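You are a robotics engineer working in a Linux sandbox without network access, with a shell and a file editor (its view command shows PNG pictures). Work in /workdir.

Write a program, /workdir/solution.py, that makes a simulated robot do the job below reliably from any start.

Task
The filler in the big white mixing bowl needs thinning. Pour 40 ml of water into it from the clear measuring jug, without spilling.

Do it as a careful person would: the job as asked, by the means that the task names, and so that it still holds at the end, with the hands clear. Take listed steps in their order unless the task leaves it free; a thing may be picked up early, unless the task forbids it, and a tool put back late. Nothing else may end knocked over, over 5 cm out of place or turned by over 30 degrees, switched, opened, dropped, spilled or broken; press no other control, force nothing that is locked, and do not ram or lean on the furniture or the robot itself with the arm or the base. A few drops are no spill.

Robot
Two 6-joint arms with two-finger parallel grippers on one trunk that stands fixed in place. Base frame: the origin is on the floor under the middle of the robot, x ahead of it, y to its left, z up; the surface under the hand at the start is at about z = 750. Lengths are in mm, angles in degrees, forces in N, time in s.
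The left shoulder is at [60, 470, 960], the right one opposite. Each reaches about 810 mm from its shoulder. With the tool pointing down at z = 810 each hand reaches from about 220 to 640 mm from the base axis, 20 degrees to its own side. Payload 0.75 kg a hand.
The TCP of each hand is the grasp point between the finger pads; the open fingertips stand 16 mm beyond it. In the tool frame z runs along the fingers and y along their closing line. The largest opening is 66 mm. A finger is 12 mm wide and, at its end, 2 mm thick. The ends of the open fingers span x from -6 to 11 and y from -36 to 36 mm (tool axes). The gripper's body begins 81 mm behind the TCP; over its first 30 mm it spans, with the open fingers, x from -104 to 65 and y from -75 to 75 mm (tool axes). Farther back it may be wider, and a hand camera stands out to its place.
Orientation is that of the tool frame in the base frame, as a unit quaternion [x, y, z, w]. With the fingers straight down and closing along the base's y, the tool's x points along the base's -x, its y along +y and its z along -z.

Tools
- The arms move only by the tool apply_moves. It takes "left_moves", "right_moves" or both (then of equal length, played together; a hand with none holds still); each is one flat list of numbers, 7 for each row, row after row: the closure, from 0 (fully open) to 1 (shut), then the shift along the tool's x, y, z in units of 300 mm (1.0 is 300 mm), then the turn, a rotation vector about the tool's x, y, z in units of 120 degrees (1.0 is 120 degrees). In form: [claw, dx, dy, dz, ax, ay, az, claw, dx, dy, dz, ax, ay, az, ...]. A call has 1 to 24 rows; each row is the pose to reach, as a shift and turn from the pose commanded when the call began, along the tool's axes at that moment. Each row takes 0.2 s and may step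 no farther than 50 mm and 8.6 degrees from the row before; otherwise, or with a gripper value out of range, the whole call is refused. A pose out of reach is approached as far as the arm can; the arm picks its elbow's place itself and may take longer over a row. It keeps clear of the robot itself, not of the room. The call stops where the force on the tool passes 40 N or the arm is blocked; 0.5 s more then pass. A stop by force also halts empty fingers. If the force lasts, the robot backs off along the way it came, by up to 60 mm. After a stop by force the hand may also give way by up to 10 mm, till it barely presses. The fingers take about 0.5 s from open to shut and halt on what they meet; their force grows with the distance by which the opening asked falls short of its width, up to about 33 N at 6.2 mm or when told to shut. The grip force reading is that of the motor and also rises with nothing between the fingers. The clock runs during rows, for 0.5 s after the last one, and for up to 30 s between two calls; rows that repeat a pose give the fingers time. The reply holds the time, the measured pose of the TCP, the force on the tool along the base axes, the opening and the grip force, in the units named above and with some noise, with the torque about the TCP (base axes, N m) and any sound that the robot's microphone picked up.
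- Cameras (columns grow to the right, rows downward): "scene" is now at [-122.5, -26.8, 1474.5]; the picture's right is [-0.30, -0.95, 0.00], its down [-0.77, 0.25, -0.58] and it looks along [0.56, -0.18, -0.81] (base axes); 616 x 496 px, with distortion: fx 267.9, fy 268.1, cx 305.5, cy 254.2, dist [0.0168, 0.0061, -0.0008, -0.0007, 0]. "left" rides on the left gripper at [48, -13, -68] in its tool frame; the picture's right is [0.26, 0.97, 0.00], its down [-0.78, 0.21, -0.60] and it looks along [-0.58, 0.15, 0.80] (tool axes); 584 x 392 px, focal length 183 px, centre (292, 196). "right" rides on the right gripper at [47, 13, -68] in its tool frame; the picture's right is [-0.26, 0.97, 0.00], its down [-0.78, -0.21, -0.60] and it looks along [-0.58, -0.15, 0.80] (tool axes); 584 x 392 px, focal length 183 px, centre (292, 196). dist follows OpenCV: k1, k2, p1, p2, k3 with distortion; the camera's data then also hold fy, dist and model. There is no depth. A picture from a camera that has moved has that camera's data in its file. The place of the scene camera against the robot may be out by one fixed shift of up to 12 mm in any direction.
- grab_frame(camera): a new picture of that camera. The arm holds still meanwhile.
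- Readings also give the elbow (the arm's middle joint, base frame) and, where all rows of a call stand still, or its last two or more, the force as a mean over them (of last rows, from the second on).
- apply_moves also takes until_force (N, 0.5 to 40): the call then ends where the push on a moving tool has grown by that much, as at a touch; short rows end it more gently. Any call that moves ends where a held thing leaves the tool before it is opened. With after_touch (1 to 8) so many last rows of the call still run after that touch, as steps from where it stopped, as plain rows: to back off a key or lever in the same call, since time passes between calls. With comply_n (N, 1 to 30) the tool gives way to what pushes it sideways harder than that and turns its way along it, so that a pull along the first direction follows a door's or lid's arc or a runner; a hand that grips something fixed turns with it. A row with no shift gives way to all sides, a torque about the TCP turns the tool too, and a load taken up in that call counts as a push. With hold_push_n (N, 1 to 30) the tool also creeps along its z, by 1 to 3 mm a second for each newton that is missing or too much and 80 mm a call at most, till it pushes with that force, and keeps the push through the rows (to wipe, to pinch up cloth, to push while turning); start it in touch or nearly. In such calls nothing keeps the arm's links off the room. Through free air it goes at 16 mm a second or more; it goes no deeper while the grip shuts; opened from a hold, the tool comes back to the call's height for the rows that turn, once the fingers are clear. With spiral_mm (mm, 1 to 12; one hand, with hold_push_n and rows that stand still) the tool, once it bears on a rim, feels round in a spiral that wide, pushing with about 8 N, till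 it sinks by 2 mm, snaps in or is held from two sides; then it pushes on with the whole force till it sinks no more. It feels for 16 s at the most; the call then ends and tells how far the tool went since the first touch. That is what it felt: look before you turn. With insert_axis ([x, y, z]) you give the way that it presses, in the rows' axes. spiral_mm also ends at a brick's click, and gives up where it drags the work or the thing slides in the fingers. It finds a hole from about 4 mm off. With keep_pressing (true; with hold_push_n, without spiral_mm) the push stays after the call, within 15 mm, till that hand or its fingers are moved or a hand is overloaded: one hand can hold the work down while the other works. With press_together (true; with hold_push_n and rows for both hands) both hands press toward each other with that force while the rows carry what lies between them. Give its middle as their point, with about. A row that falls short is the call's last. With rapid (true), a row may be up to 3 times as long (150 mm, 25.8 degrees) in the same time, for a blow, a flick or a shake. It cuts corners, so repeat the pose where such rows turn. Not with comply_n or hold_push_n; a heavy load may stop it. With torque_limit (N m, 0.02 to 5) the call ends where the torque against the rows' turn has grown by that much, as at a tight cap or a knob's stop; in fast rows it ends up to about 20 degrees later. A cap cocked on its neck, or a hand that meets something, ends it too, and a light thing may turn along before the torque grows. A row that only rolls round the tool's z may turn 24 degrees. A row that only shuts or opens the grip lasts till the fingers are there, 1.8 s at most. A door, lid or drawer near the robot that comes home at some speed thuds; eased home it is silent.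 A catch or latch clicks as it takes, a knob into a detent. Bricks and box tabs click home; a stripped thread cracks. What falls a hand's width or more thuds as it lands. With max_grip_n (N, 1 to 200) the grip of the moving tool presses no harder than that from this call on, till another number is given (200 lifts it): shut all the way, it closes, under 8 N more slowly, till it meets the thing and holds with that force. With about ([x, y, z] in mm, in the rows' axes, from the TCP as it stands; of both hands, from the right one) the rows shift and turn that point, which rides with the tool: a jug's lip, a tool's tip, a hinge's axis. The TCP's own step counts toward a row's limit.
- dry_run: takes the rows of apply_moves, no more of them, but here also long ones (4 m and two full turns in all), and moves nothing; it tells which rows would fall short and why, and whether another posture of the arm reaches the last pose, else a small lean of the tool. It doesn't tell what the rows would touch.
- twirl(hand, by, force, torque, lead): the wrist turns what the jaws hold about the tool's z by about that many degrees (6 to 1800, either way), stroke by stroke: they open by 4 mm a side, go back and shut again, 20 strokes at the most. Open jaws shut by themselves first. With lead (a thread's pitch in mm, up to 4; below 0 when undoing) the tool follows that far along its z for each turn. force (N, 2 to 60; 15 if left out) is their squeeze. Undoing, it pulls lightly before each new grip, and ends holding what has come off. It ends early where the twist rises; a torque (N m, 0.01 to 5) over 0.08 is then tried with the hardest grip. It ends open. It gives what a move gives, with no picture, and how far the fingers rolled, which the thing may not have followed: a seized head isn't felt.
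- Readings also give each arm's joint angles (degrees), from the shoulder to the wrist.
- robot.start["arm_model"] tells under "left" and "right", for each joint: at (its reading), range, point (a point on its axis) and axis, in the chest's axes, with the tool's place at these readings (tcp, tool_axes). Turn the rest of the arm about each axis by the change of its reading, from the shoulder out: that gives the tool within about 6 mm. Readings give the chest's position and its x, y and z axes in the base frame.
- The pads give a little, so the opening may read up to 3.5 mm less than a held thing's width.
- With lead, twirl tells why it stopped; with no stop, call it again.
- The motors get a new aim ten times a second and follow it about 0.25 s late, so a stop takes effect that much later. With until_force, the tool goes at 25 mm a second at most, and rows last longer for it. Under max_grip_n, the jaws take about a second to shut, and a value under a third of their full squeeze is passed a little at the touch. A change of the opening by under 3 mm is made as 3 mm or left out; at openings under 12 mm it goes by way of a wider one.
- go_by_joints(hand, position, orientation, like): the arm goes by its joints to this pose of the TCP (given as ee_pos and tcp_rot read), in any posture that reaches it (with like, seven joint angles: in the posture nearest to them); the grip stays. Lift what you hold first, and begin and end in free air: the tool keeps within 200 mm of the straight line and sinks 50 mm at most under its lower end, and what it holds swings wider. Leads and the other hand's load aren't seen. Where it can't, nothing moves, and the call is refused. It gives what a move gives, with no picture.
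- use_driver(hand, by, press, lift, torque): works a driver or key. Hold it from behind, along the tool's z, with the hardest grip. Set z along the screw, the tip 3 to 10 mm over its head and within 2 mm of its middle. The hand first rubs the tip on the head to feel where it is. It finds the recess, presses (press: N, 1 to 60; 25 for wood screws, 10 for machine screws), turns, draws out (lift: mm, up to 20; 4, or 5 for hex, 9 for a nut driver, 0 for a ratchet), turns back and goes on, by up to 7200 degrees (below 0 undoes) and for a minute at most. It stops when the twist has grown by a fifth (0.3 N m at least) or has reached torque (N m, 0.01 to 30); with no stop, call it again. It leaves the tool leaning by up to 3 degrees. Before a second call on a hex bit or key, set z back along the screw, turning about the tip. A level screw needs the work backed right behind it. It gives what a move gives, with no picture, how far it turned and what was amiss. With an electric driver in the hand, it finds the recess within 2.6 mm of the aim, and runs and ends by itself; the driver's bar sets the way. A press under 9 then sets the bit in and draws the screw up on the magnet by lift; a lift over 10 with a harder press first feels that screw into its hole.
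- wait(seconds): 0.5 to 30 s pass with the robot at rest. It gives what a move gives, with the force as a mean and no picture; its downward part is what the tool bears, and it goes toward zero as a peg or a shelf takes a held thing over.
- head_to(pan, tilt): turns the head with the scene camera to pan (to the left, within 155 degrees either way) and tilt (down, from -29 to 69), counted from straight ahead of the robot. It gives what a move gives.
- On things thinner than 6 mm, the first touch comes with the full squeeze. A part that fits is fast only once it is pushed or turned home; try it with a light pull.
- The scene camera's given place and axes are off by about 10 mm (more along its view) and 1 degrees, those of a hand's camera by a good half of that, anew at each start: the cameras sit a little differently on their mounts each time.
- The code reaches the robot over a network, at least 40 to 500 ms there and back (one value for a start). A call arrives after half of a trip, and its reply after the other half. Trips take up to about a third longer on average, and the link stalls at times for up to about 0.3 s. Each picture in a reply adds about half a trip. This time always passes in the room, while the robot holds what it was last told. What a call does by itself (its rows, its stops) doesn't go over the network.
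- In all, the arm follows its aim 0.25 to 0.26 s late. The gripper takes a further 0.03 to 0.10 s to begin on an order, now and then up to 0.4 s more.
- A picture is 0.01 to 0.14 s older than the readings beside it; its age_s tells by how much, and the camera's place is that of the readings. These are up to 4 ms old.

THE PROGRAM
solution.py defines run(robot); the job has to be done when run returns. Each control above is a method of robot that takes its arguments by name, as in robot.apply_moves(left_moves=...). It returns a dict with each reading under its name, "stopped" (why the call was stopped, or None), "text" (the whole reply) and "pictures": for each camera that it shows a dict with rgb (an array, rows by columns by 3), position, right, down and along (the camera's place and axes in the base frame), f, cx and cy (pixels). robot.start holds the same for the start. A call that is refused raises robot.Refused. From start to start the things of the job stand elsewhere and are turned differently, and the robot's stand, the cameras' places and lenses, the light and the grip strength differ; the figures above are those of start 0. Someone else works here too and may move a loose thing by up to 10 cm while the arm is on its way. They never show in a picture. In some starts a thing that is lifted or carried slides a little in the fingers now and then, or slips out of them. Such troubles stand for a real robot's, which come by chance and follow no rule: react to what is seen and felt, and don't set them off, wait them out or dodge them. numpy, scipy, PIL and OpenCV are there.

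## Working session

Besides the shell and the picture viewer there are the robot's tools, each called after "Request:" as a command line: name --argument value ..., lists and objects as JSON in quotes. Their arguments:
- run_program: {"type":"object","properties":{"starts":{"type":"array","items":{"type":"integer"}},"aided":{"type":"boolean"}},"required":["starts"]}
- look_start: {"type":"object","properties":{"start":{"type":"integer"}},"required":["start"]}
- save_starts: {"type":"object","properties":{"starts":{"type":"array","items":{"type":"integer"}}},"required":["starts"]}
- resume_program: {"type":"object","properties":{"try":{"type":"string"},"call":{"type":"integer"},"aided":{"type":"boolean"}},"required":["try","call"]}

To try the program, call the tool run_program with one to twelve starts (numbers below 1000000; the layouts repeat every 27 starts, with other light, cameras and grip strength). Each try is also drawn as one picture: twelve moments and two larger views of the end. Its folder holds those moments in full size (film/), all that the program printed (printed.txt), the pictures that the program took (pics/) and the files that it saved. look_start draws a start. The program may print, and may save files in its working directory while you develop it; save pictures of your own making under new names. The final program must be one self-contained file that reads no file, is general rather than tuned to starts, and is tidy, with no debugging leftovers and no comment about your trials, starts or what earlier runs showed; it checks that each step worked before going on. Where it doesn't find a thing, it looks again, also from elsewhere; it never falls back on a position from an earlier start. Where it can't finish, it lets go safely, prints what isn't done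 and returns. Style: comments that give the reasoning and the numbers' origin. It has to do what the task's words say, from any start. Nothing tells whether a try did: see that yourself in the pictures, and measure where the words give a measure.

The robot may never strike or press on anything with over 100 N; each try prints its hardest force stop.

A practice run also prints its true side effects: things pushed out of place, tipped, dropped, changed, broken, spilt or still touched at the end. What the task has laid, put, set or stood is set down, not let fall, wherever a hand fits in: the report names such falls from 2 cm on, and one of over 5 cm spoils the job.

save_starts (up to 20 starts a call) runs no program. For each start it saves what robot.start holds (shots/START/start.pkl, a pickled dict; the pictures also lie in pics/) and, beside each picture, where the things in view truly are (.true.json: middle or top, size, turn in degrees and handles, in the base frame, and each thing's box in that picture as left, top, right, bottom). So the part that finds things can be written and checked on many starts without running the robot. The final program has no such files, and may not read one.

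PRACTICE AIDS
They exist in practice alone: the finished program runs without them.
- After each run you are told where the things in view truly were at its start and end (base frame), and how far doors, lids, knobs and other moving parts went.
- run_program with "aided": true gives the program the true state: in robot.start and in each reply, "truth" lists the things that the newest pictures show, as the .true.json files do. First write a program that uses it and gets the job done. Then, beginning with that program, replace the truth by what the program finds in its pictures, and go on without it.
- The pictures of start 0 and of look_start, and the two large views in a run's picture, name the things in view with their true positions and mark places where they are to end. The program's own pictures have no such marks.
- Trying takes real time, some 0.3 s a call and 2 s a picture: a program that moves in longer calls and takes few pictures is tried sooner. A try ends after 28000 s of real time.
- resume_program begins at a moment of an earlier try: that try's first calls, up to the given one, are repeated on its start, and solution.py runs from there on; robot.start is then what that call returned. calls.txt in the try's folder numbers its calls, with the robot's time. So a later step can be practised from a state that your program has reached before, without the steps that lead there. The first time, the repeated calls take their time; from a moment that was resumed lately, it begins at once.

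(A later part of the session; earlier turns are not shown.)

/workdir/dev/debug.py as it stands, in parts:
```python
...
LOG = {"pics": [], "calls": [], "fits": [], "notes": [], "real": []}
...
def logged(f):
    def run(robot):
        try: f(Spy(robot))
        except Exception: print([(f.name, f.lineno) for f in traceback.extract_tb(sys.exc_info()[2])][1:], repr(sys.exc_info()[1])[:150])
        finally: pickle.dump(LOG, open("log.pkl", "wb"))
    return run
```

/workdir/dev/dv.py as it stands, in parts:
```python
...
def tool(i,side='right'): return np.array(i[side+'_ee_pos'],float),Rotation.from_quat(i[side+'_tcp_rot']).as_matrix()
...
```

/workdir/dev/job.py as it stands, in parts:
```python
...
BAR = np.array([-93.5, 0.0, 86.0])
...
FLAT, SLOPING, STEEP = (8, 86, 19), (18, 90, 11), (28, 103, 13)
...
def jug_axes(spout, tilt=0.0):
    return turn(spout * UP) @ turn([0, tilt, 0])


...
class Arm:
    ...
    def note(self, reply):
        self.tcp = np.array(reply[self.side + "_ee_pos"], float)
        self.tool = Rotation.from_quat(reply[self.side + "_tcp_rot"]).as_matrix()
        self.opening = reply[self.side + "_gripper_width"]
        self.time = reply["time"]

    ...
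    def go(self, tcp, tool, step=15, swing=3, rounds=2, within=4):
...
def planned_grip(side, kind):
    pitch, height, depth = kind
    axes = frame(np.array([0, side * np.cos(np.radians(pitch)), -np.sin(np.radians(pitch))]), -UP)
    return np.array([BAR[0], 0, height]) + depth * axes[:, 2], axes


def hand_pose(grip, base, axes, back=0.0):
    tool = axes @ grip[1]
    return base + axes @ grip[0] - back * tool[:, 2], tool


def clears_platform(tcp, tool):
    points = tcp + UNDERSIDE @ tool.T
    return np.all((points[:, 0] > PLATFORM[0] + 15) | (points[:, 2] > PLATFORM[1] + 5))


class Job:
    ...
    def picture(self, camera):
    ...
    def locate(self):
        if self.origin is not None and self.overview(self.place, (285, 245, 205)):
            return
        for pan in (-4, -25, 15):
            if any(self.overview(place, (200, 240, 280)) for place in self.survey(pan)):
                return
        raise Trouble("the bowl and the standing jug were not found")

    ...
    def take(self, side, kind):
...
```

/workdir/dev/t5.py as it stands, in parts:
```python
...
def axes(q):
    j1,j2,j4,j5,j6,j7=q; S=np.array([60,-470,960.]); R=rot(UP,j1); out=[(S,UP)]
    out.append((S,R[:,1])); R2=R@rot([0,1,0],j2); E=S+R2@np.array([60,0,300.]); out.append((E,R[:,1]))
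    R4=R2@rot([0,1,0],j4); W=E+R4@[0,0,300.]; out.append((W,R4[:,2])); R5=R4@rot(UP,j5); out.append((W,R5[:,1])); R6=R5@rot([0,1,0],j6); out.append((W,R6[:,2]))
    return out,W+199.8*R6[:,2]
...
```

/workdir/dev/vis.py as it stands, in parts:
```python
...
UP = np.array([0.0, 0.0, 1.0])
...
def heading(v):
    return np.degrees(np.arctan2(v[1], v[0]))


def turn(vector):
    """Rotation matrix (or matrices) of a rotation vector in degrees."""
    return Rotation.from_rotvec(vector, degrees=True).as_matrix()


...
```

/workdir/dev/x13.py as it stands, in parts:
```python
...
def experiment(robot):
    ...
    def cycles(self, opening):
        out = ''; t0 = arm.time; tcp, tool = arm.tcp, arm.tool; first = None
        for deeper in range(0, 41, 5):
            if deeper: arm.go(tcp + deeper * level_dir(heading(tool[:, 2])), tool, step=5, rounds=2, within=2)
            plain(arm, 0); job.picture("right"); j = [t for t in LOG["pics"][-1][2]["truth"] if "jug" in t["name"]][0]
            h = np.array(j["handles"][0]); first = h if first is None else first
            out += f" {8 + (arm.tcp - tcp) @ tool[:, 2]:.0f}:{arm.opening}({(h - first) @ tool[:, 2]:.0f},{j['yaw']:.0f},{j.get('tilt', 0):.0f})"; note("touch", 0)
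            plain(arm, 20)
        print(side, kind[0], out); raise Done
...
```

Request:
run_program --starts '[400,401,402,403,405,406,407,409]' --aided true

```text
start 400: the program ran to its end; ended at 84 s after 55 calls; force stops 0; side effects: water jug is still touched; picture: runs/041_start400/film.png
truly, at the start (base frame, mm): measuring jug middle [392.0, -81.0, 822.0], turned 94.0 degrees; plastic mixing bowl middle [675.0, -94.0, 790.0], turned -90.0 degrees; tub lid middle [557.0, 133.0, 755.0], turned -90.0 degrees
truly, at the end (base frame, mm): measuring jug middle [416.0, -77.0, 822.0], turned 91.0 degrees; plastic mixing bowl middle [675.0, -94.0, 790.0], turned -90.0 degrees; tub lid middle [557.0, 133.0, 755.0], turned -90.0 degrees; plastic spoon middle [650.0, 109.0, 758.0], turned -72.0 degrees; plastic drop sheet middle [696.0, 38.0, 752.0], its own corners [[471.0, 388.0, 764.0], [482.0, -309.0, 756.0], [907.0, -302.0, 751.0], [859.0, 383.0, 757.0]], 100% lying open; filler tub middle [782.0, 87.0, 786.0], turned -76.0 degrees
1 8  10:6.6(0,93,0) 12:6.2(0,93,0) 17:5.1(1,93,0) 22:4.3(2,92,0) 28:3.9(5,92,0) 33:3.5(11,92,0) 38:3.9(17,91,0) 42:3.9(21,91,0) 47:3.9(26,91,0)

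start 401: the program ran to its end; ended at 66 s after 51 calls; force stops 0; side effects: none; picture: runs/041_start401/film.png
truly, at the start (base frame, mm): measuring jug middle [395.0, -144.0, 822.0], turned -94.0 degrees; plastic mixing bowl middle [675.0, -94.0, 790.0], turned -90.0 degrees; tub lid middle [557.0, 133.0, 755.0], turned -90.0 degrees; plastic spoon middle [650.0, 109.0, 758.0], turned -72.0 degrees
truly, at the end (base frame, mm): measuring jug middle [438.0, -148.0, 823.0], turned -92.0 degrees; plastic mixing bowl middle [675.0, -94.0, 791.0], turned -90.0 degrees; plastic drop sheet middle [696.0, 38.0, 752.0], its own corners [[470.0, 388.0, 764.0], [481.0, -307.0, 755.0], [907.0, -302.0, 751.0], [859.0, 383.0, 757.0]], 99% lying open; tub lid middle [557.0, 133.0, 755.0], turned -90.0 degrees; plastic spoon middle [650.0, 109.0, 758.0], turned -72.0 degrees
-1 18  8:6.0(0,-94,0) 13:6.0(5,-94,0) 17:6.0(11,-94,0) 23:6.4(16,-93,0) 28:6.4(22,-93,0) 32:6.0(26,-93,0) 38:6.4(32,-93,0) 42:6.4(36,-93,0) 47:6.8(43,-92,0)

start 402: the program ran to its end; ended at 79 s after 59 calls; force stops 0; side effects: water jug is still touched; picture: runs/041_start402/film.png
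truly, at the start (base frame, mm): measuring jug middle [373.0, -95.0, 822.0], turned 93.0 degrees; plastic mixing bowl middle [675.0, -194.0, 790.0], turned -90.0 degrees; tub lid middle [557.0, 33.0, 755.0], turned -90.0 degrees
truly, at the end (base frame, mm): measuring jug middle [402.0, -90.0, 822.0], turned 90.0 degrees; plastic mixing bowl middle [675.0, -194.0, 790.0], turned -90.0 degrees; tub lid middle [557.0, 33.0, 755.0], turned -90.0 degrees; plastic spoon middle [650.0, 9.0, 758.0], turned -72.0 degrees; plastic drop sheet middle [696.0, -62.0, 752.0], its own corners [[471.0, 288.0, 764.0], [482.0, -409.0, 756.0], [907.0, -402.0, 751.0], [859.0, 283.0, 757.0]], 100% lying open; filler tub middle [782.0, -13.0, 786.0], turned -76.0 degrees; wooden tray middle [575.0, 525.0, 781.0], turned -90.0 degrees
1 8  8:6.5(0,93,0) 15:5.0(0,93,0) 19:4.1(1,93,0) 23:4.3(4,92,0) 28:4.3(9,92,0) 32:4.3(14,92,0) 37:4.8(21,91,0) 43:4.8(27,90,0) 48:5.3(33,90,0)

start 403: the program ran to its end; ended at 75 s after 52 calls; force stops 0; side effects: water jug is still touched; picture: runs/041_start403/film.png
truly, at the start (base frame, mm): measuring jug middle [393.0, -158.0, 822.0], turned 85.0 degrees; plastic mixing bowl middle [675.0, -144.0, 790.0], turned -90.0 degrees; tub lid middle [557.0, 83.0, 755.0], turned -90.0 degrees
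truly, at the end (base frame, mm): measuring jug middle [430.0, -165.0, 822.0], turned 83.0 degrees; plastic mixing bowl middle [675.0, -144.0, 791.0], turned -90.0 degrees; tub lid middle [557.0, 83.0, 755.0], turned -90.0 degrees; plastic spoon middle [650.0, 59.0, 758.0], turned -72.0 degrees; plastic drop sheet middle [696.0, -12.0, 752.0], its own corners [[471.0, 338.0, 764.0], [482.0, -359.0, 756.0], [907.0, -352.0, 751.0], [859.0, 333.0, 757.0]], 100% lying open; filler tub middle [782.0, 37.0, 786.0], turned -76.0 degrees
1 18  8:6.5(0,85,0) 12:5.7(0,85,0) 18:6.1(7,84,0) 22:6.1(12,83,0) 26:6.5(18,83,0) 31:6.5(23,83,0) 37:6.5(29,83,0) 41:6.1(32,83,0) 47:6.5(38,83,0)

start 405: the program ran to its end; ended at 71 s after 55 calls; force stops 0; side effects: water jug is still touched; picture: runs/041_start405/film.png
truly, at the start (base frame, mm): measuring jug middle [326.0, -51.0, 822.0], turned 95.0 degrees; plastic mixing bowl middle [625.0, -94.0, 790.0], turned -90.0 degrees; tub lid middle [507.0, 133.0, 755.0], turned -90.0 degrees; plastic spoon middle [600.0, 109.0, 758.0], turned -72.0 degrees
truly, at the end (base frame, mm): measuring jug middle [359.0, -48.0, 822.0], turned 91.0 degrees; plastic mixing bowl middle [625.0, -94.0, 790.0], turned -90.0 degrees; tub lid middle [507.0, 133.0, 755.0], turned -90.0 degrees; plastic spoon middle [600.0, 109.0, 758.0], turned -72.0 degrees; plastic drop sheet middle [646.0, 38.0, 752.0], its own corners [[421.0, 388.0, 764.0], [432.0, -309.0, 756.0], [857.0, -302.0, 751.0], [809.0, 383.0, 757.0]], 100% lying open; filler tub middle [732.0, 87.0, 786.0], turned -76.0 degrees; wooden tray middle [525.0, 625.0, 781.0], turned -90.0 degrees
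1 18  9:6.8(0,95,0) 13:5.7(-0,94,0) 18:5.3(4,94,0) 21:5.3(8,94,0) 26:5.7(13,93,0) 31:5.7(18,93,0) 36:5.9(23,92,0) 40:6.1(29,92,0) 45:6.3(35,91,0)

start 406: the program ran to its end; ended at 75 s after 58 calls; force stops 0; side effects: water jug is still touched; picture: runs/041_start406/film.png
truly, at the start (base frame, mm): measuring jug middle [310.0, -30.0, 822.0], turned 109.0 degrees; plastic mixing bowl middle [625.0, -144.0, 790.0], turned -90.0 degrees; tub lid middle [507.0, 83.0, 755.0], turned -90.0 degrees
truly, at the end (base frame, mm): measuring jug middle [348.0, -19.0, 822.0], turned 100.0 degrees; plastic mixing bowl middle [625.0, -144.0, 790.0], turned -90.0 degrees; tub lid middle [507.0, 83.0, 755.0], turned -90.0 degrees; plastic spoon middle [600.0, 59.0, 758.0], turned -72.0 degrees; plastic drop sheet middle [646.0, -12.0, 752.0], its own corners [[421.0, 338.0, 764.0], [432.0, -359.0, 756.0], [857.0, -352.0, 751.0], [809.0, 333.0, 757.0]], 100% lying open; filler tub middle [732.0, 37.0, 786.0], turned -76.0 degrees; wooden tray middle [525.0, 575.0, 781.0], turned -90.0 degrees
1 28  8:8.6(0,107,0) 14:8.7(6,106,0) 18:8.8(10,104,0) 22:9.1(16,103,0) 26:9.4(21,102,0) 29:9.4(24,102,0) 34:9.4(29,101,0) 39:9.8(34,101,0) 43:9.9(39,100,0)

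start 407: the program ran to its end; ended at 72 s after 55 calls; force stops 0; side effects: water jug is still touched; picture: runs/041_start407/film.png
truly, at the start (base frame, mm): measuring jug middle [311.0, -82.0, 822.0], turned -75.0 degrees; plastic mixing bowl middle [625.0, -194.0, 790.0], turned -90.0 degrees; tub lid middle [507.0, 33.0, 755.0], turned -90.0 degrees; plastic spoon middle [600.0, 9.0, 758.0], turned -72.0 degrees; plastic drop sheet middle [646.0, -62.0, 752.0], its own corners [[421.0, 288.0, 764.0], [432.0, -409.0, 756.0], [857.0, -402.0, 751.0], [809.0, 283.0, 757.0]], 100% lying open
truly, at the end (base frame, mm): measuring jug middle [348.0, -74.0, 822.0], turned -75.0 degrees; plastic mixing bowl middle [625.0, -194.0, 790.0], turned -90.0 degrees; tub lid middle [507.0, 33.0, 755.0], turned -90.0 degrees; plastic spoon middle [600.0, 9.0, 758.0], turned -72.0 degrees; plastic drop sheet middle [646.0, -62.0, 752.0], its own corners [[421.0, 288.0, 764.0], [432.0, -409.0, 756.0], [857.0, -402.0, 751.0], [809.0, 283.0, 757.0]], 100% lying open; filler tub middle [732.0, -13.0, 786.0], turned -76.0 degrees; wooden tray middle [525.0, 525.0, 781.0], turned -90.0 degrees
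-1 18  9:7.8(0,-75,0) 15:6.0(3,-76,0) 18:6.0(6,-76,0) 21:6.0(9,-76,0) 26:6.0(15,-76,0) 33:6.2(21,-75,0) 37:6.5(26,-75,0) 42:6.5(31,-75,0) 47:6.2(36,-75,0)

start 409: the program ran to its end; ended at 74 s after 54 calls; force stops 0; side effects: none; picture: runs/041_start409/film.png
truly, at the start (base frame, mm): measuring jug middle [317.0, -160.0, 822.0], turned 117.0 degrees; plastic mixing bowl middle [625.0, -194.0, 790.0], turned -90.0 degrees; tub lid middle [507.0, 33.0, 755.0], turned -90.0 degrees; plastic spoon middle [600.0, 9.0, 758.0], turned -72.0 degrees
truly, at the end (base frame, mm): measuring jug middle [351.0, -140.0, 822.0], turned 108.0 degrees; plastic mixing bowl middle [625.0, -194.0, 790.0], turned -90.0 degrees; tub lid middle [507.0, 33.0, 755.0], turned -90.0 degrees; plastic spoon middle [600.0, 9.0, 758.0], turned -72.0 degrees; plastic drop sheet middle [646.0, -62.0, 752.0], its own corners [[421.0, 288.0, 764.0], [432.0, -409.0, 756.0], [857.0, -402.0, 751.0], [809.0, 283.0, 757.0]], 100% lying open; wooden tray middle [525.0, 525.0, 781.0], turned -90.0 degrees; filler tub middle [732.0, -13.0, 786.0], turned -76.0 degrees
1 28  9:9.7(0,113,0) 14:9.9(3,112,0) 18:10.1(8,109,0) 22:10.3(13,108,0) 26:10.5(19,108,0) 30:10.3(23,108,0) 35:10.5(28,107,0) 39:10.3(30,107,0) 45:10.3(35,108,0)
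```

```bash
cd /workdir && sed -i 's/plain(arm, 20)/plain(arm, 12 if deeper < 22 else 9)/; s/range(0, 41, 5)/range(0, 36, 5)/' dev/x13.py && cat dev/vis.py dev/job.py dev/debug.py dev/x13.py > solution.py
```

```text
(no output)
```

Request:
run_program --starts '[400,401,402,403,405,406,407,410]' --aided true

```text
start 400: the program ran to its end; ended at 79 s after 51 calls; force stops 0; side effects: water jug is still touched; picture: runs/042_start400/film.png
truly, at the start (base frame, mm): measuring jug middle [392.0, -81.0, 822.0], turned 94.0 degrees; plastic mixing bowl middle [675.0, -94.0, 790.0], turned -90.0 degrees; tub lid middle [557.0, 133.0, 755.0], turned -90.0 degrees
truly, at the end (base frame, mm): measuring jug middle [413.0, -77.0, 822.0], turned 91.0 degrees; plastic mixing bowl middle [675.0, -94.0, 790.0], turned -90.0 degrees; tub lid middle [557.0, 133.0, 755.0], turned -90.0 degrees; plastic spoon middle [650.0, 109.0, 758.0], turned -72.0 degrees; plastic drop sheet middle [696.0, 38.0, 752.0], its own corners [[471.0, 388.0, 764.0], [482.0, -309.0, 756.0], [907.0, -302.0, 751.0], [859.0, 383.0, 757.0]], 100% lying open; filler tub middle [782.0, 87.0, 786.0], turned -76.0 degrees
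1 8  9:7.0(0,94,0) 12:6.2(1,93,0) 17:5.1(2,93,0) 22:4.3(3,92,0) 28:4.3(7,92,0) 33:4.3(13,92,0) 38:4.3(18,92,0) 43:4.3(24,91,0)

start 401: the program ran to its end; ended at 61 s after 47 calls; force stops 0; side effects: water jug is still touched; picture: runs/042_start401/film.png
truly, at the start (base frame, mm): measuring jug middle [395.0, -144.0, 822.0], turned -94.0 degrees; plastic mixing bowl middle [675.0, -94.0, 790.0], turned -90.0 degrees; tub lid middle [557.0, 133.0, 755.0], turned -90.0 degrees; plastic spoon middle [650.0, 109.0, 758.0], turned -72.0 degrees
truly, at the end (base frame, mm): measuring jug middle [433.0, -146.0, 823.0], turned -93.0 degrees; plastic mixing bowl middle [675.0, -94.0, 791.0], turned -90.0 degrees; plastic drop sheet middle [696.0, 38.0, 752.0], its own corners [[471.0, 388.0, 764.0], [482.0, -308.0, 754.0], [907.0, -302.0, 751.0], [859.0, 383.0, 757.0]], 100% lying open; tub lid middle [557.0, 133.0, 755.0], turned -90.0 degrees; plastic spoon middle [650.0, 109.0, 758.0], turned -72.0 degrees
-1 18  8:6.0(0,-95,0) 13:6.0(5,-95,0) 18:6.4(11,-94,0) 23:6.4(16,-93,0) 28:6.4(22,-94,0) 33:6.4(25,-94,0) 37:6.4(30,-94,0) 43:6.4(35,-93,0)

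start 402: the program ran to its end; ended at 78 s after 59 calls; force stops 0; side effects: water jug is still touched; picture: runs/042_start402/film.png
truly, at the start (base frame, mm): measuring jug middle [373.0, -95.0, 822.0], turned 93.0 degrees; plastic mixing bowl middle [675.0, -194.0, 790.0], turned -90.0 degrees; tub lid middle [557.0, 33.0, 755.0], turned -90.0 degrees
truly, at the end (base frame, mm): measuring jug middle [398.0, -91.0, 822.0], turned 91.0 degrees; plastic mixing bowl middle [675.0, -194.0, 790.0], turned -90.0 degrees; tub lid middle [557.0, 33.0, 755.0], turned -90.0 degrees; plastic spoon middle [650.0, 9.0, 758.0], turned -72.0 degrees; plastic drop sheet middle [696.0, -62.0, 752.0], its own corners [[471.0, 288.0, 764.0], [482.0, -409.0, 756.0], [907.0, -402.0, 751.0], [859.0, 283.0, 757.0]], 100% lying open; filler tub middle [782.0, -13.0, 786.0], turned -76.0 degrees; wooden tray middle [575.0, 525.0, 781.0], turned -90.0 degrees
1 8  9:6.0(0,93,0) 14:4.8(-0,93,0) 18:4.1(1,92,0) 23:4.1(7,92,0) 28:4.3(13,91,0) 34:4.6(19,91,0) 37:4.6(22,91,0) 42:4.8(28,91,0)

start 403: the program ran to its end; ended at 68 s after 48 calls; force stops 0; side effects: water jug is still touched; picture: runs/042_start403/film.png
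truly, at the start (base frame, mm): measuring jug middle [393.0, -158.0, 822.0], turned 85.0 degrees; plastic mixing bowl middle [675.0, -144.0, 790.0], turned -90.0 degrees; tub lid middle [557.0, 83.0, 755.0], turned -90.0 degrees
truly, at the end (base frame, mm): measuring jug middle [417.0, -164.0, 822.0], turned 82.0 degrees; plastic mixing bowl middle [675.0, -144.0, 791.0], turned -90.0 degrees; tub lid middle [557.0, 83.0, 755.0], turned -90.0 degrees; plastic spoon middle [650.0, 59.0, 758.0], turned -72.0 degrees; plastic drop sheet middle [696.0, -12.0, 752.0], its own corners [[471.0, 338.0, 764.0], [482.0, -359.0, 756.0], [907.0, -352.0, 751.0], [859.0, 333.0, 757.0]], 100% lying open; filler tub middle [782.0, 37.0, 786.0], turned -76.0 degrees
1 8  9:6.1(0,84,0) 13:5.3(0,84,0) 17:4.6(1,84,0) 23:4.2(6,83,0) 28:4.6(11,83,0) 33:4.6(17,82,0) 39:4.9(23,82,0) 43:4.6(26,82,0)

start 405: the program ran to its end; ended at 66 s after 52 calls; force stops 0; side effects: water jug is still touched; picture: runs/042_start405/film.png
truly, at the start (base frame, mm): measuring jug middle [326.0, -51.0, 822.0], turned 95.0 degrees; plastic mixing bowl middle [625.0, -94.0, 790.0], turned -90.0 degrees; tub lid middle [507.0, 133.0, 755.0], turned -90.0 degrees; plastic spoon middle [600.0, 109.0, 758.0], turned -72.0 degrees
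truly, at the end (base frame, mm): measuring jug middle [354.0, -49.0, 822.0], turned 92.0 degrees; plastic mixing bowl middle [625.0, -94.0, 790.0], turned -90.0 degrees; tub lid middle [507.0, 133.0, 755.0], turned -90.0 degrees; plastic spoon middle [600.0, 109.0, 758.0], turned -72.0 degrees; plastic drop sheet middle [646.0, 38.0, 752.0], its own corners [[421.0, 388.0, 764.0], [432.0, -309.0, 756.0], [857.0, -302.0, 751.0], [809.0, 383.0, 757.0]], 100% lying open; filler tub middle [732.0, 87.0, 786.0], turned -76.0 degrees; wooden tray middle [525.0, 625.0, 781.0], turned -90.0 degrees
1 18  9:6.8(0,95,0) 12:5.9(-0,95,0) 17:5.1(1,94,0) 22:5.5(9,93,0) 27:5.9(14,93,0) 32:6.1(20,92,0) 37:6.5(27,92,0) 42:6.3(31,92,0)

start 406: the program ran to its end; ended at 71 s after 53 calls; force stops 0; side effects: water jug is still touched; picture: runs/042_start406/film.png
truly, at the start (base frame, mm): measuring jug middle [310.0, -30.0, 822.0], turned 109.0 degrees; plastic mixing bowl middle [625.0, -144.0, 790.0], turned -90.0 degrees; tub lid middle [507.0, 83.0, 755.0], turned -90.0 degrees
truly, at the end (base frame, mm): measuring jug middle [342.0, -22.0, 823.0], turned 99.0 degrees; plastic mixing bowl middle [625.0, -144.0, 790.0], turned -90.0 degrees; tub lid middle [507.0, 83.0, 755.0], turned -90.0 degrees; plastic spoon middle [600.0, 59.0, 758.0], turned -72.0 degrees; plastic drop sheet middle [646.0, -12.0, 752.0], its own corners [[421.0, 338.0, 764.0], [432.0, -359.0, 756.0], [857.0, -352.0, 751.0], [809.0, 333.0, 757.0]], 100% lying open; filler tub middle [732.0, 37.0, 786.0], turned -76.0 degrees; wooden tray middle [525.0, 575.0, 781.0], turned -90.0 degrees
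1 28  9:9.9(0,104,0) 14:9.2(0,104,0) 16:9.4(4,102,0) 20:10.0(10,100,0) 27:10.4(17,99,0) 31:10.1(19,99,0) 36:10.1(25,99,0) 40:10.1(29,99,0)

start 407: the program ran to its end; ended at 63 s after 47 calls; force stops 0; side effects: water jug is still touched; picture: runs/042_start407/film.png
truly, at the start (base frame, mm): measuring jug middle [311.0, -82.0, 822.0], turned -75.0 degrees; plastic mixing bowl middle [625.0, -194.0, 790.0], turned -90.0 degrees; tub lid middle [507.0, 33.0, 755.0], turned -90.0 degrees; plastic spoon middle [600.0, 9.0, 758.0], turned -72.0 degrees; plastic drop sheet middle [646.0, -62.0, 752.0], its own corners [[421.0, 288.0, 764.0], [432.0, -409.0, 756.0], [857.0, -402.0, 751.0], [809.0, 283.0, 757.0]], 100% lying open
truly, at the end (base frame, mm): measuring jug middle [343.0, -76.0, 823.0], turned -75.0 degrees; plastic mixing bowl middle [625.0, -194.0, 790.0], turned -90.0 degrees; tub lid middle [507.0, 33.0, 755.0], turned -90.0 degrees; plastic spoon middle [600.0, 9.0, 758.0], turned -72.0 degrees; plastic drop sheet middle [646.0, -62.0, 752.0], its own corners [[421.0, 288.0, 764.0], [432.0, -409.0, 756.0], [857.0, -402.0, 751.0], [809.0, 283.0, 757.0]], 100% lying open; filler tub middle [732.0, -13.0, 786.0], turned -76.0 degrees; wooden tray middle [525.0, 525.0, 781.0], turned -90.0 degrees
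-1 18  9:6.8(0,-75,0) 14:6.2(4,-75,0) 18:6.2(8,-75,0) 22:6.5(12,-74,0) 26:6.2(16,-75,0) 32:6.5(22,-74,0) 36:6.5(27,-75,0) 41:6.2(31,-75,0)

start 410: the program ran to its end; ended at 66 s after 48 calls; force stops 0; side effects: water jug is still touched; picture: runs/042_start410/film.png
truly, at the start (base frame, mm): measuring jug middle [327.0, -23.0, 822.0], turned -76.0 degrees; plastic mixing bowl middle [625.0, -94.0, 790.0], turned -90.0 degrees; tub lid middle [507.0, 133.0, 755.0], turned -90.0 degrees; plastic spoon middle [600.0, 109.0, 758.0], turned -72.0 degrees
truly, at the end (base frame, mm): measuring jug middle [361.0, -11.0, 823.0], turned -73.0 degrees; plastic mixing bowl middle [625.0, -94.0, 790.0], turned -90.0 degrees; tub lid middle [507.0, 133.0, 755.0], turned -90.0 degrees; plastic spoon middle [600.0, 109.0, 758.0], turned -72.0 degrees; plastic drop sheet middle [646.0, 38.0, 752.0], its own corners [[421.0, 388.0, 764.0], [432.0, -309.0, 756.0], [857.0, -302.0, 751.0], [809.0, 383.0, 757.0]], 100% lying open; filler tub middle [732.0, 87.0, 786.0], turned -76.0 degrees
-1 18  8:5.4(0,-76,0) 13:5.4(5,-76,0) 18:5.5(11,-75,0) 24:5.8(17,-74,0) 28:5.9(22,-74,0) 32:6.0(27,-74,0) 37:6.2(33,-73,0) 42:6.3(38,-73,0)
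```

```bash
cd /workdir && ls runs/042_start405/film; python - <<'EOF'
import cv2,glob
for f in sorted(glob.glob('runs/042_start405/film/*'))[-3:]: print(f,cv2.imread(f).shape)
EOF
```

```text
00_0s.png
01_5s.png
02_6s.png
03_19s.png
04_26s.png
05_32s.png
06_37s.png
07_42s.png
08_49s.png
09_59s.png
10_65s.png
11_66s.png
runs/042_start405/film/09_59s.png (400, 640, 3)
runs/042_start405/film/10_65s.png (400, 640, 3)
runs/042_start405/film/11_66s.png (400, 640, 3)
```

View /workdir/runs/042_start405/film.png

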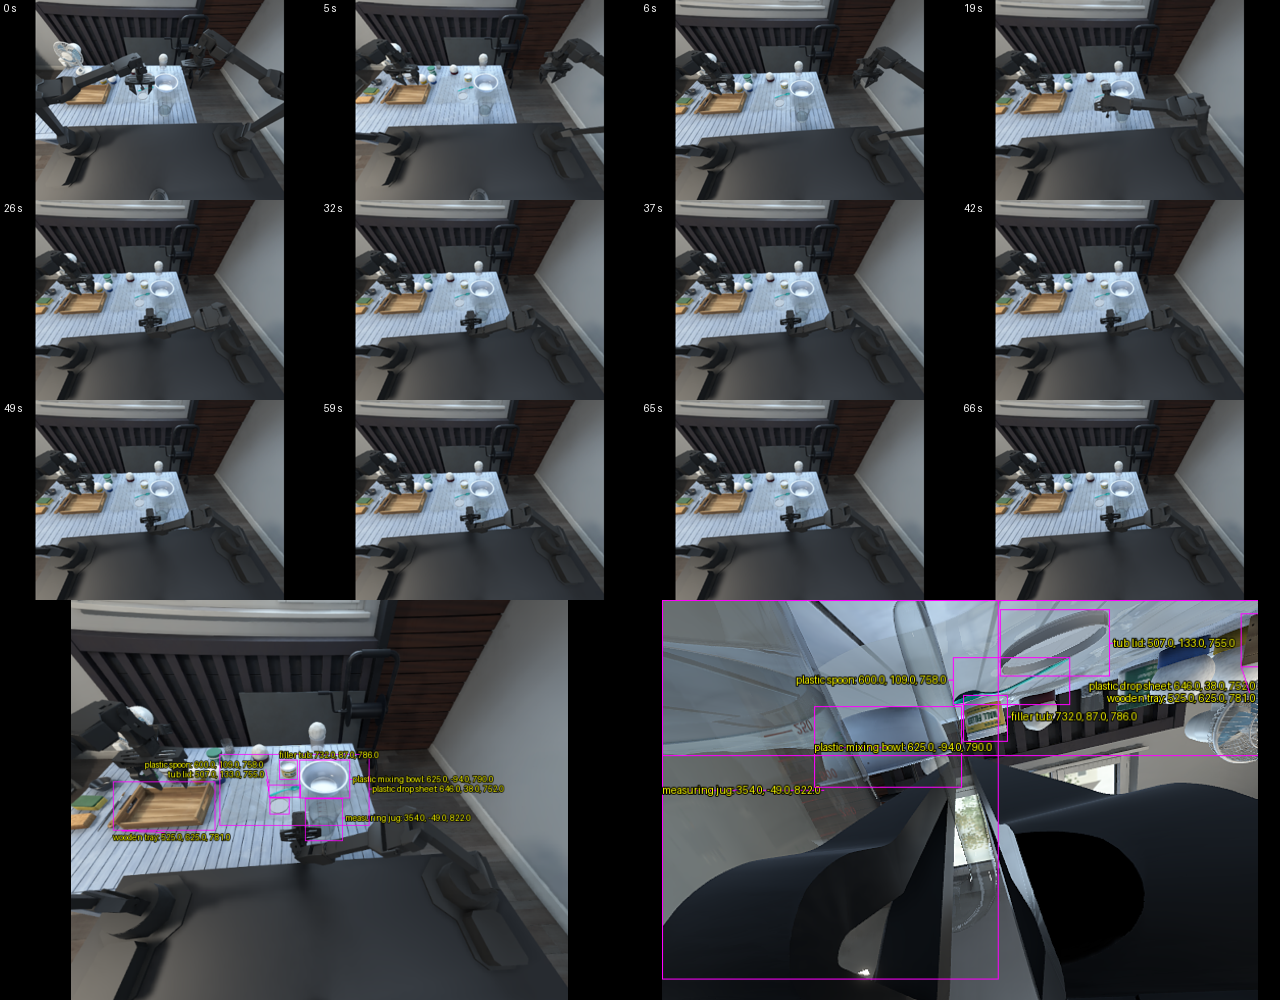

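```bash
cd /workdir && cat > dev/x14.py <<'EOF'

class Done(Exception): pass
def experiment(robot):
    job = Job(robot); arm = job.right
    job.locate(); axes = jug_axes(job.spout)
    side = 1 if axes[:, 1] @ (job.place + axes @ BAR - arm.shoulder) > 0 else -1
    plain = Arm.set_jaws
    kind = [k for k in (FLAT, SLOPING) if clears_platform(*hand_pose(planned_grip(side, k), job.place, axes, 10))][0]
    kind = (*kind[:2], 8)
    def cycles(self, opening):
        out = ''; tcp, tool = arm.tcp, arm.tool; first = None; bar = tcp - 8 * tool[:, 2]
        for yaw, depth in ((0, 8), (7, 16), (7, 22), (7, 28), (14, 28), (14, 34), (14, 40), (21, 40), (21, 46)):
            T = turn(-side * yaw * UP) @ tool
            if first is not None: arm.go(bar + depth * T[:, 2], T, step=5, swing=2, rounds=3, within=2)
            plain(arm, 0); job.picture("right"); j = [t for t in LOG["pics"][-1][2]["truth"] if "jug" in t["name"]][0]
            h = np.array(j["handles"][0]); first = h if first is None else first
            out += f" {-side * (heading(arm.tool[:, 2]) - heading(tool[:, 2])):.0f}/{(arm.tcp - bar) @ T[:, 2]:.0f}:{arm.opening}({(h - first) @ tool[:, 2]:.0f},{j['yaw']:.0f})"; note("touch", 0)
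            plain(arm, 16)
        print(side, kind[0], out); raise Done
    Arm.set_jaws = cycles
    with suppress(Done): job.take(side, kind)
run = logged(experiment)
EOF
cat dev/vis.py dev/job.py dev/debug.py dev/x14.py > solution.py
```

```text
(no output)
```

Request:
run_program --starts '[400,401,402,403,405,407,410,413]' --aided true

```text
start 400: the program ran to its end; ended at 90 s after 58 calls; force stops 0; side effects: none; picture: runs/043_start400/film.png
truly, at the start (base frame, mm): measuring jug middle [392.0, -81.0, 822.0], turned 94.0 degrees; plastic mixing bowl middle [675.0, -94.0, 790.0], turned -90.0 degrees; tub lid middle [557.0, 133.0, 755.0], turned -90.0 degrees
truly, at the end (base frame, mm): measuring jug middle [391.0, -86.0, 822.0], turned 82.0 degrees; plastic mixing bowl middle [675.0, -94.0, 790.0], turned -90.0 degrees; tub lid middle [557.0, 133.0, 755.0], turned -90.0 degrees; plastic spoon middle [650.0, 109.0, 758.0], turned -72.0 degrees; plastic drop sheet middle [696.0, 38.0, 752.0], its own corners [[471.0, 388.0, 764.0], [482.0, -309.0, 756.0], [907.0, -302.0, 751.0], [859.0, 383.0, 757.0]], 100% lying open; filler tub middle [782.0, 87.0, 786.0], turned -76.0 degrees
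1 8  0/9:6.6(0,93) 7/16:5.9(-0,93) 7/23:5.1(2,92) 7/28:3.9(4,91) 14/30:4.7(5,90) 14/35:3.9(7,89) 14/42:2.7(10,87) 21/41:4.3(9,84) 21/48:2.7(12,82)

start 401: the program ran to its end; ended at 85 s after 67 calls; force stops 0; side effects: water jug is still touched; picture: runs/043_start401/film.png
truly, at the start (base frame, mm): measuring jug middle [395.0, -144.0, 822.0], turned -94.0 degrees; plastic mixing bowl middle [675.0, -94.0, 790.0], turned -90.0 degrees; tub lid middle [557.0, 133.0, 755.0], turned -90.0 degrees; plastic spoon middle [650.0, 109.0, 758.0], turned -72.0 degrees
truly, at the end (base frame, mm): measuring jug middle [399.0, -144.0, 822.0], turned -88.0 degrees; plastic mixing bowl middle [675.0, -94.0, 790.0], turned -90.0 degrees; plastic drop sheet middle [696.0, 38.0, 752.0], its own corners [[471.0, 388.0, 764.0], [482.0, -309.0, 756.0], [907.0, -302.0, 751.0], [859.0, 383.0, 757.0]], 100% lying open; tub lid middle [557.0, 133.0, 755.0], turned -90.0 degrees; plastic spoon middle [650.0, 109.0, 758.0], turned -72.0 degrees
-1 8  0/9:4.8(0,-94) 7/16:3.6(0,-93) 7/23:2.4(1,-93) 7/29:2.0(4,-94) 14/29:2.0(4,-90) 14/34:1.2(5,-90) 14/40:1.2(10,-90) 21/41:1.6(11,-88) 21/48:0.8(11,-88)

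start 402: the program ran to its end; ended at 88 s after 65 calls; force stops 0; side effects: none; picture: runs/043_start402/film.png
truly, at the start (base frame, mm): measuring jug middle [373.0, -95.0, 822.0], turned 93.0 degrees; plastic mixing bowl middle [675.0, -194.0, 790.0], turned -90.0 degrees; tub lid middle [557.0, 33.0, 755.0], turned -90.0 degrees
truly, at the end (base frame, mm): measuring jug middle [365.0, -101.0, 822.0], turned 83.0 degrees; plastic mixing bowl middle [675.0, -194.0, 790.0], turned -90.0 degrees; tub lid middle [557.0, 33.0, 755.0], turned -90.0 degrees; plastic spoon middle [650.0, 9.0, 758.0], turned -72.0 degrees; plastic drop sheet middle [696.0, -62.0, 752.0], its own corners [[471.0, 288.0, 764.0], [482.0, -409.0, 756.0], [907.0, -402.0, 751.0], [859.0, 283.0, 757.0]], 100% lying open; filler tub middle [782.0, -13.0, 786.0], turned -76.0 degrees; wooden tray middle [575.0, 525.0, 781.0], turned -90.0 degrees
1 8  -0/8:9.1(0,93) 7/16:7.4(-0,93) 7/22:6.5(2,92) 7/28:5.5(2,92) 14/28:6.0(2,91) 14/35:4.6(4,89) 14/41:3.6(5,89) 21/41:4.1(3,84) 21/47:3.4(5,83)

start 403: the program ran to its end; ended at 80 s after 55 calls; force stops 0; side effects: none; picture: runs/043_start403/film.png
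truly, at the start (base frame, mm): measuring jug middle [393.0, -158.0, 822.0], turned 85.0 degrees; plastic mixing bowl middle [675.0, -144.0, 790.0], turned -90.0 degrees; tub lid middle [557.0, 83.0, 755.0], turned -90.0 degrees
truly, at the end (base frame, mm): measuring jug middle [393.0, -166.0, 822.0], turned 80.0 degrees; plastic mixing bowl middle [675.0, -144.0, 790.0], turned -90.0 degrees; tub lid middle [557.0, 83.0, 755.0], turned -90.0 degrees; plastic spoon middle [650.0, 59.0, 758.0], turned -72.0 degrees; plastic drop sheet middle [696.0, -12.0, 752.0], its own corners [[471.0, 338.0, 764.0], [482.0, -359.0, 756.0], [907.0, -352.0, 751.0], [859.0, 333.0, 757.0]], 100% lying open; filler tub middle [782.0, 37.0, 786.0], turned -76.0 degrees
1 8  -0/8:6.1(0,84) 7/17:4.6(0,84) 7/22:3.8(1,84) 7/29:2.3(1,83) 14/29:3.0(1,83) 14/35:1.9(3,82) 14/39:1.1(4,82) 21/43:1.9(5,81) 21/49:1.1(7,80)

start 405: the program ran to its end; ended at 79 s after 61 calls; force stops 0; side effects: water jug is still touched; picture: runs/043_start405/film.png
truly, at the start (base frame, mm): measuring jug middle [326.0, -51.0, 822.0], turned 95.0 degrees; plastic mixing bowl middle [625.0, -94.0, 790.0], turned -90.0 degrees; tub lid middle [507.0, 133.0, 755.0], turned -90.0 degrees; plastic spoon middle [600.0, 109.0, 758.0], turned -72.0 degrees
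truly, at the end (base frame, mm): measuring jug middle [319.0, -56.0, 822.0], turned 84.0 degrees; plastic mixing bowl middle [625.0, -94.0, 790.0], turned -90.0 degrees; tub lid middle [507.0, 133.0, 755.0], turned -90.0 degrees; plastic spoon middle [600.0, 109.0, 758.0], turned -72.0 degrees; plastic drop sheet middle [646.0, 38.0, 752.0], its own corners [[421.0, 388.0, 764.0], [432.0, -309.0, 756.0], [857.0, -302.0, 751.0], [809.0, 383.0, 757.0]], 100% lying open; filler tub middle [732.0, 87.0, 786.0], turned -76.0 degrees; wooden tray middle [525.0, 625.0, 781.0], turned -90.0 degrees
1 18  -0/9:6.7(0,95) 7/16:5.9(1,94) 7/23:4.8(2,94) 7/28:3.6(3,93) 14/29:4.6(3,92) 14/36:3.0(5,90) 14/40:2.7(5,90) 21/44:2.5(6,84) 21/45:2.7(7,84)

start 407: the program ran to its end; ended at 90 s after 69 calls; force stops 0; side effects: water jug is still touched; picture: runs/043_start407/film.png
truly, at the start (base frame, mm): measuring jug middle [311.0, -82.0, 822.0], turned -75.0 degrees; plastic mixing bowl middle [625.0, -194.0, 790.0], turned -90.0 degrees; tub lid middle [507.0, 33.0, 755.0], turned -90.0 degrees; plastic spoon middle [600.0, 9.0, 758.0], turned -72.0 degrees; plastic drop sheet middle [646.0, -62.0, 752.0], its own corners [[421.0, 288.0, 764.0], [432.0, -409.0, 756.0], [857.0, -402.0, 751.0], [809.0, 283.0, 757.0]], 100% lying open
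truly, at the end (base frame, mm): measuring jug middle [309.0, -78.0, 823.0], turned -64.0 degrees; plastic mixing bowl middle [625.0, -194.0, 790.0], turned -90.0 degrees; tub lid middle [507.0, 33.0, 755.0], turned -90.0 degrees; plastic spoon middle [600.0, 9.0, 758.0], turned -72.0 degrees; plastic drop sheet middle [646.0, -62.0, 752.0], its own corners [[421.0, 288.0, 764.0], [432.0, -409.0, 756.0], [857.0, -402.0, 751.0], [809.0, 283.0, 757.0]], 100% lying open; filler tub middle [732.0, -13.0, 786.0], turned -76.0 degrees; wooden tray middle [525.0, 525.0, 781.0], turned -90.0 degrees
-1 18  -0/7:6.0(0,-75) 7/17:4.9(0,-75) 7/22:3.9(0,-75) 7/29:3.4(3,-75) 14/27:3.9(2,-70) 14/35:3.1(6,-70) 14/41:2.9(10,-70) 20/41:3.1(9,-64) 20/47:2.9(14,-64)

start 410: the program ran to its end; ended at 90 s after 68 calls; force stops 0; side effects: water jug is still touched; picture: runs/043_start410/film.png
truly, at the start (base frame, mm): measuring jug middle [327.0, -23.0, 822.0], turned -76.0 degrees; plastic mixing bowl middle [625.0, -94.0, 790.0], turned -90.0 degrees; tub lid middle [507.0, 133.0, 755.0], turned -90.0 degrees; plastic spoon middle [600.0, 109.0, 758.0], turned -72.0 degrees
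truly, at the end (base frame, mm): measuring jug middle [330.0, -15.0, 823.0], turned -63.0 degrees; plastic mixing bowl middle [625.0, -94.0, 790.0], turned -90.0 degrees; tub lid middle [507.0, 133.0, 755.0], turned -90.0 degrees; plastic spoon middle [600.0, 109.0, 758.0], turned -72.0 degrees; plastic drop sheet middle [646.0, 38.0, 752.0], its own corners [[421.0, 388.0, 764.0], [432.0, -309.0, 756.0], [857.0, -302.0, 751.0], [809.0, 383.0, 757.0]], 100% lying open; filler tub middle [732.0, 87.0, 786.0], turned -76.0 degrees
-1 18  0/8:5.7(0,-76) 7/16:5.1(2,-76) 7/22:3.9(3,-76) 7/28:3.9(7,-76) 14/28:3.4(6,-70) 14/35:3.3(11,-71) 14/40:3.3(16,-71) 21/40:3.3(15,-63) 21/46:3.4(21,-63)

start 413: the program ran to its end; ended at 101 s after 75 calls; force stops 0; side effects: water jug is still touched; picture: runs/043_start413/film.png
truly, at the start (base frame, mm): measuring jug middle [373.0, -9.0, 822.0], turned 107.0 degrees; plastic mixing bowl middle [675.0, -94.0, 790.0], turned -90.0 degrees; tub lid middle [557.0, 133.0, 755.0], turned -90.0 degrees
truly, at the end (base frame, mm): measuring jug middle [368.0, -14.0, 822.0], turned 96.0 degrees; plastic mixing bowl middle [675.0, -94.0, 790.0], turned -90.0 degrees; tub lid middle [557.0, 133.0, 755.0], turned -90.0 degrees; plastic spoon middle [650.0, 109.0, 758.0], turned -72.0 degrees; plastic drop sheet middle [696.0, 38.0, 752.0], its own corners [[471.0, 388.0, 764.0], [482.0, -309.0, 756.0], [907.0, -302.0, 751.0], [859.0, 383.0, 757.0]], 100% lying open; filler tub middle [782.0, 87.0, 786.0], turned -76.0 degrees
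1 18  0/9:6.5(0,107) 7/16:5.5(-0,107) 7/22:4.4(0,106) 7/28:3.4(2,105) 14/29:4.0(1,104) 14/37:2.7(2,102) 14/40:2.7(6,102) 21/40:2.5(4,95) 21/46:2.5(9,96)
```

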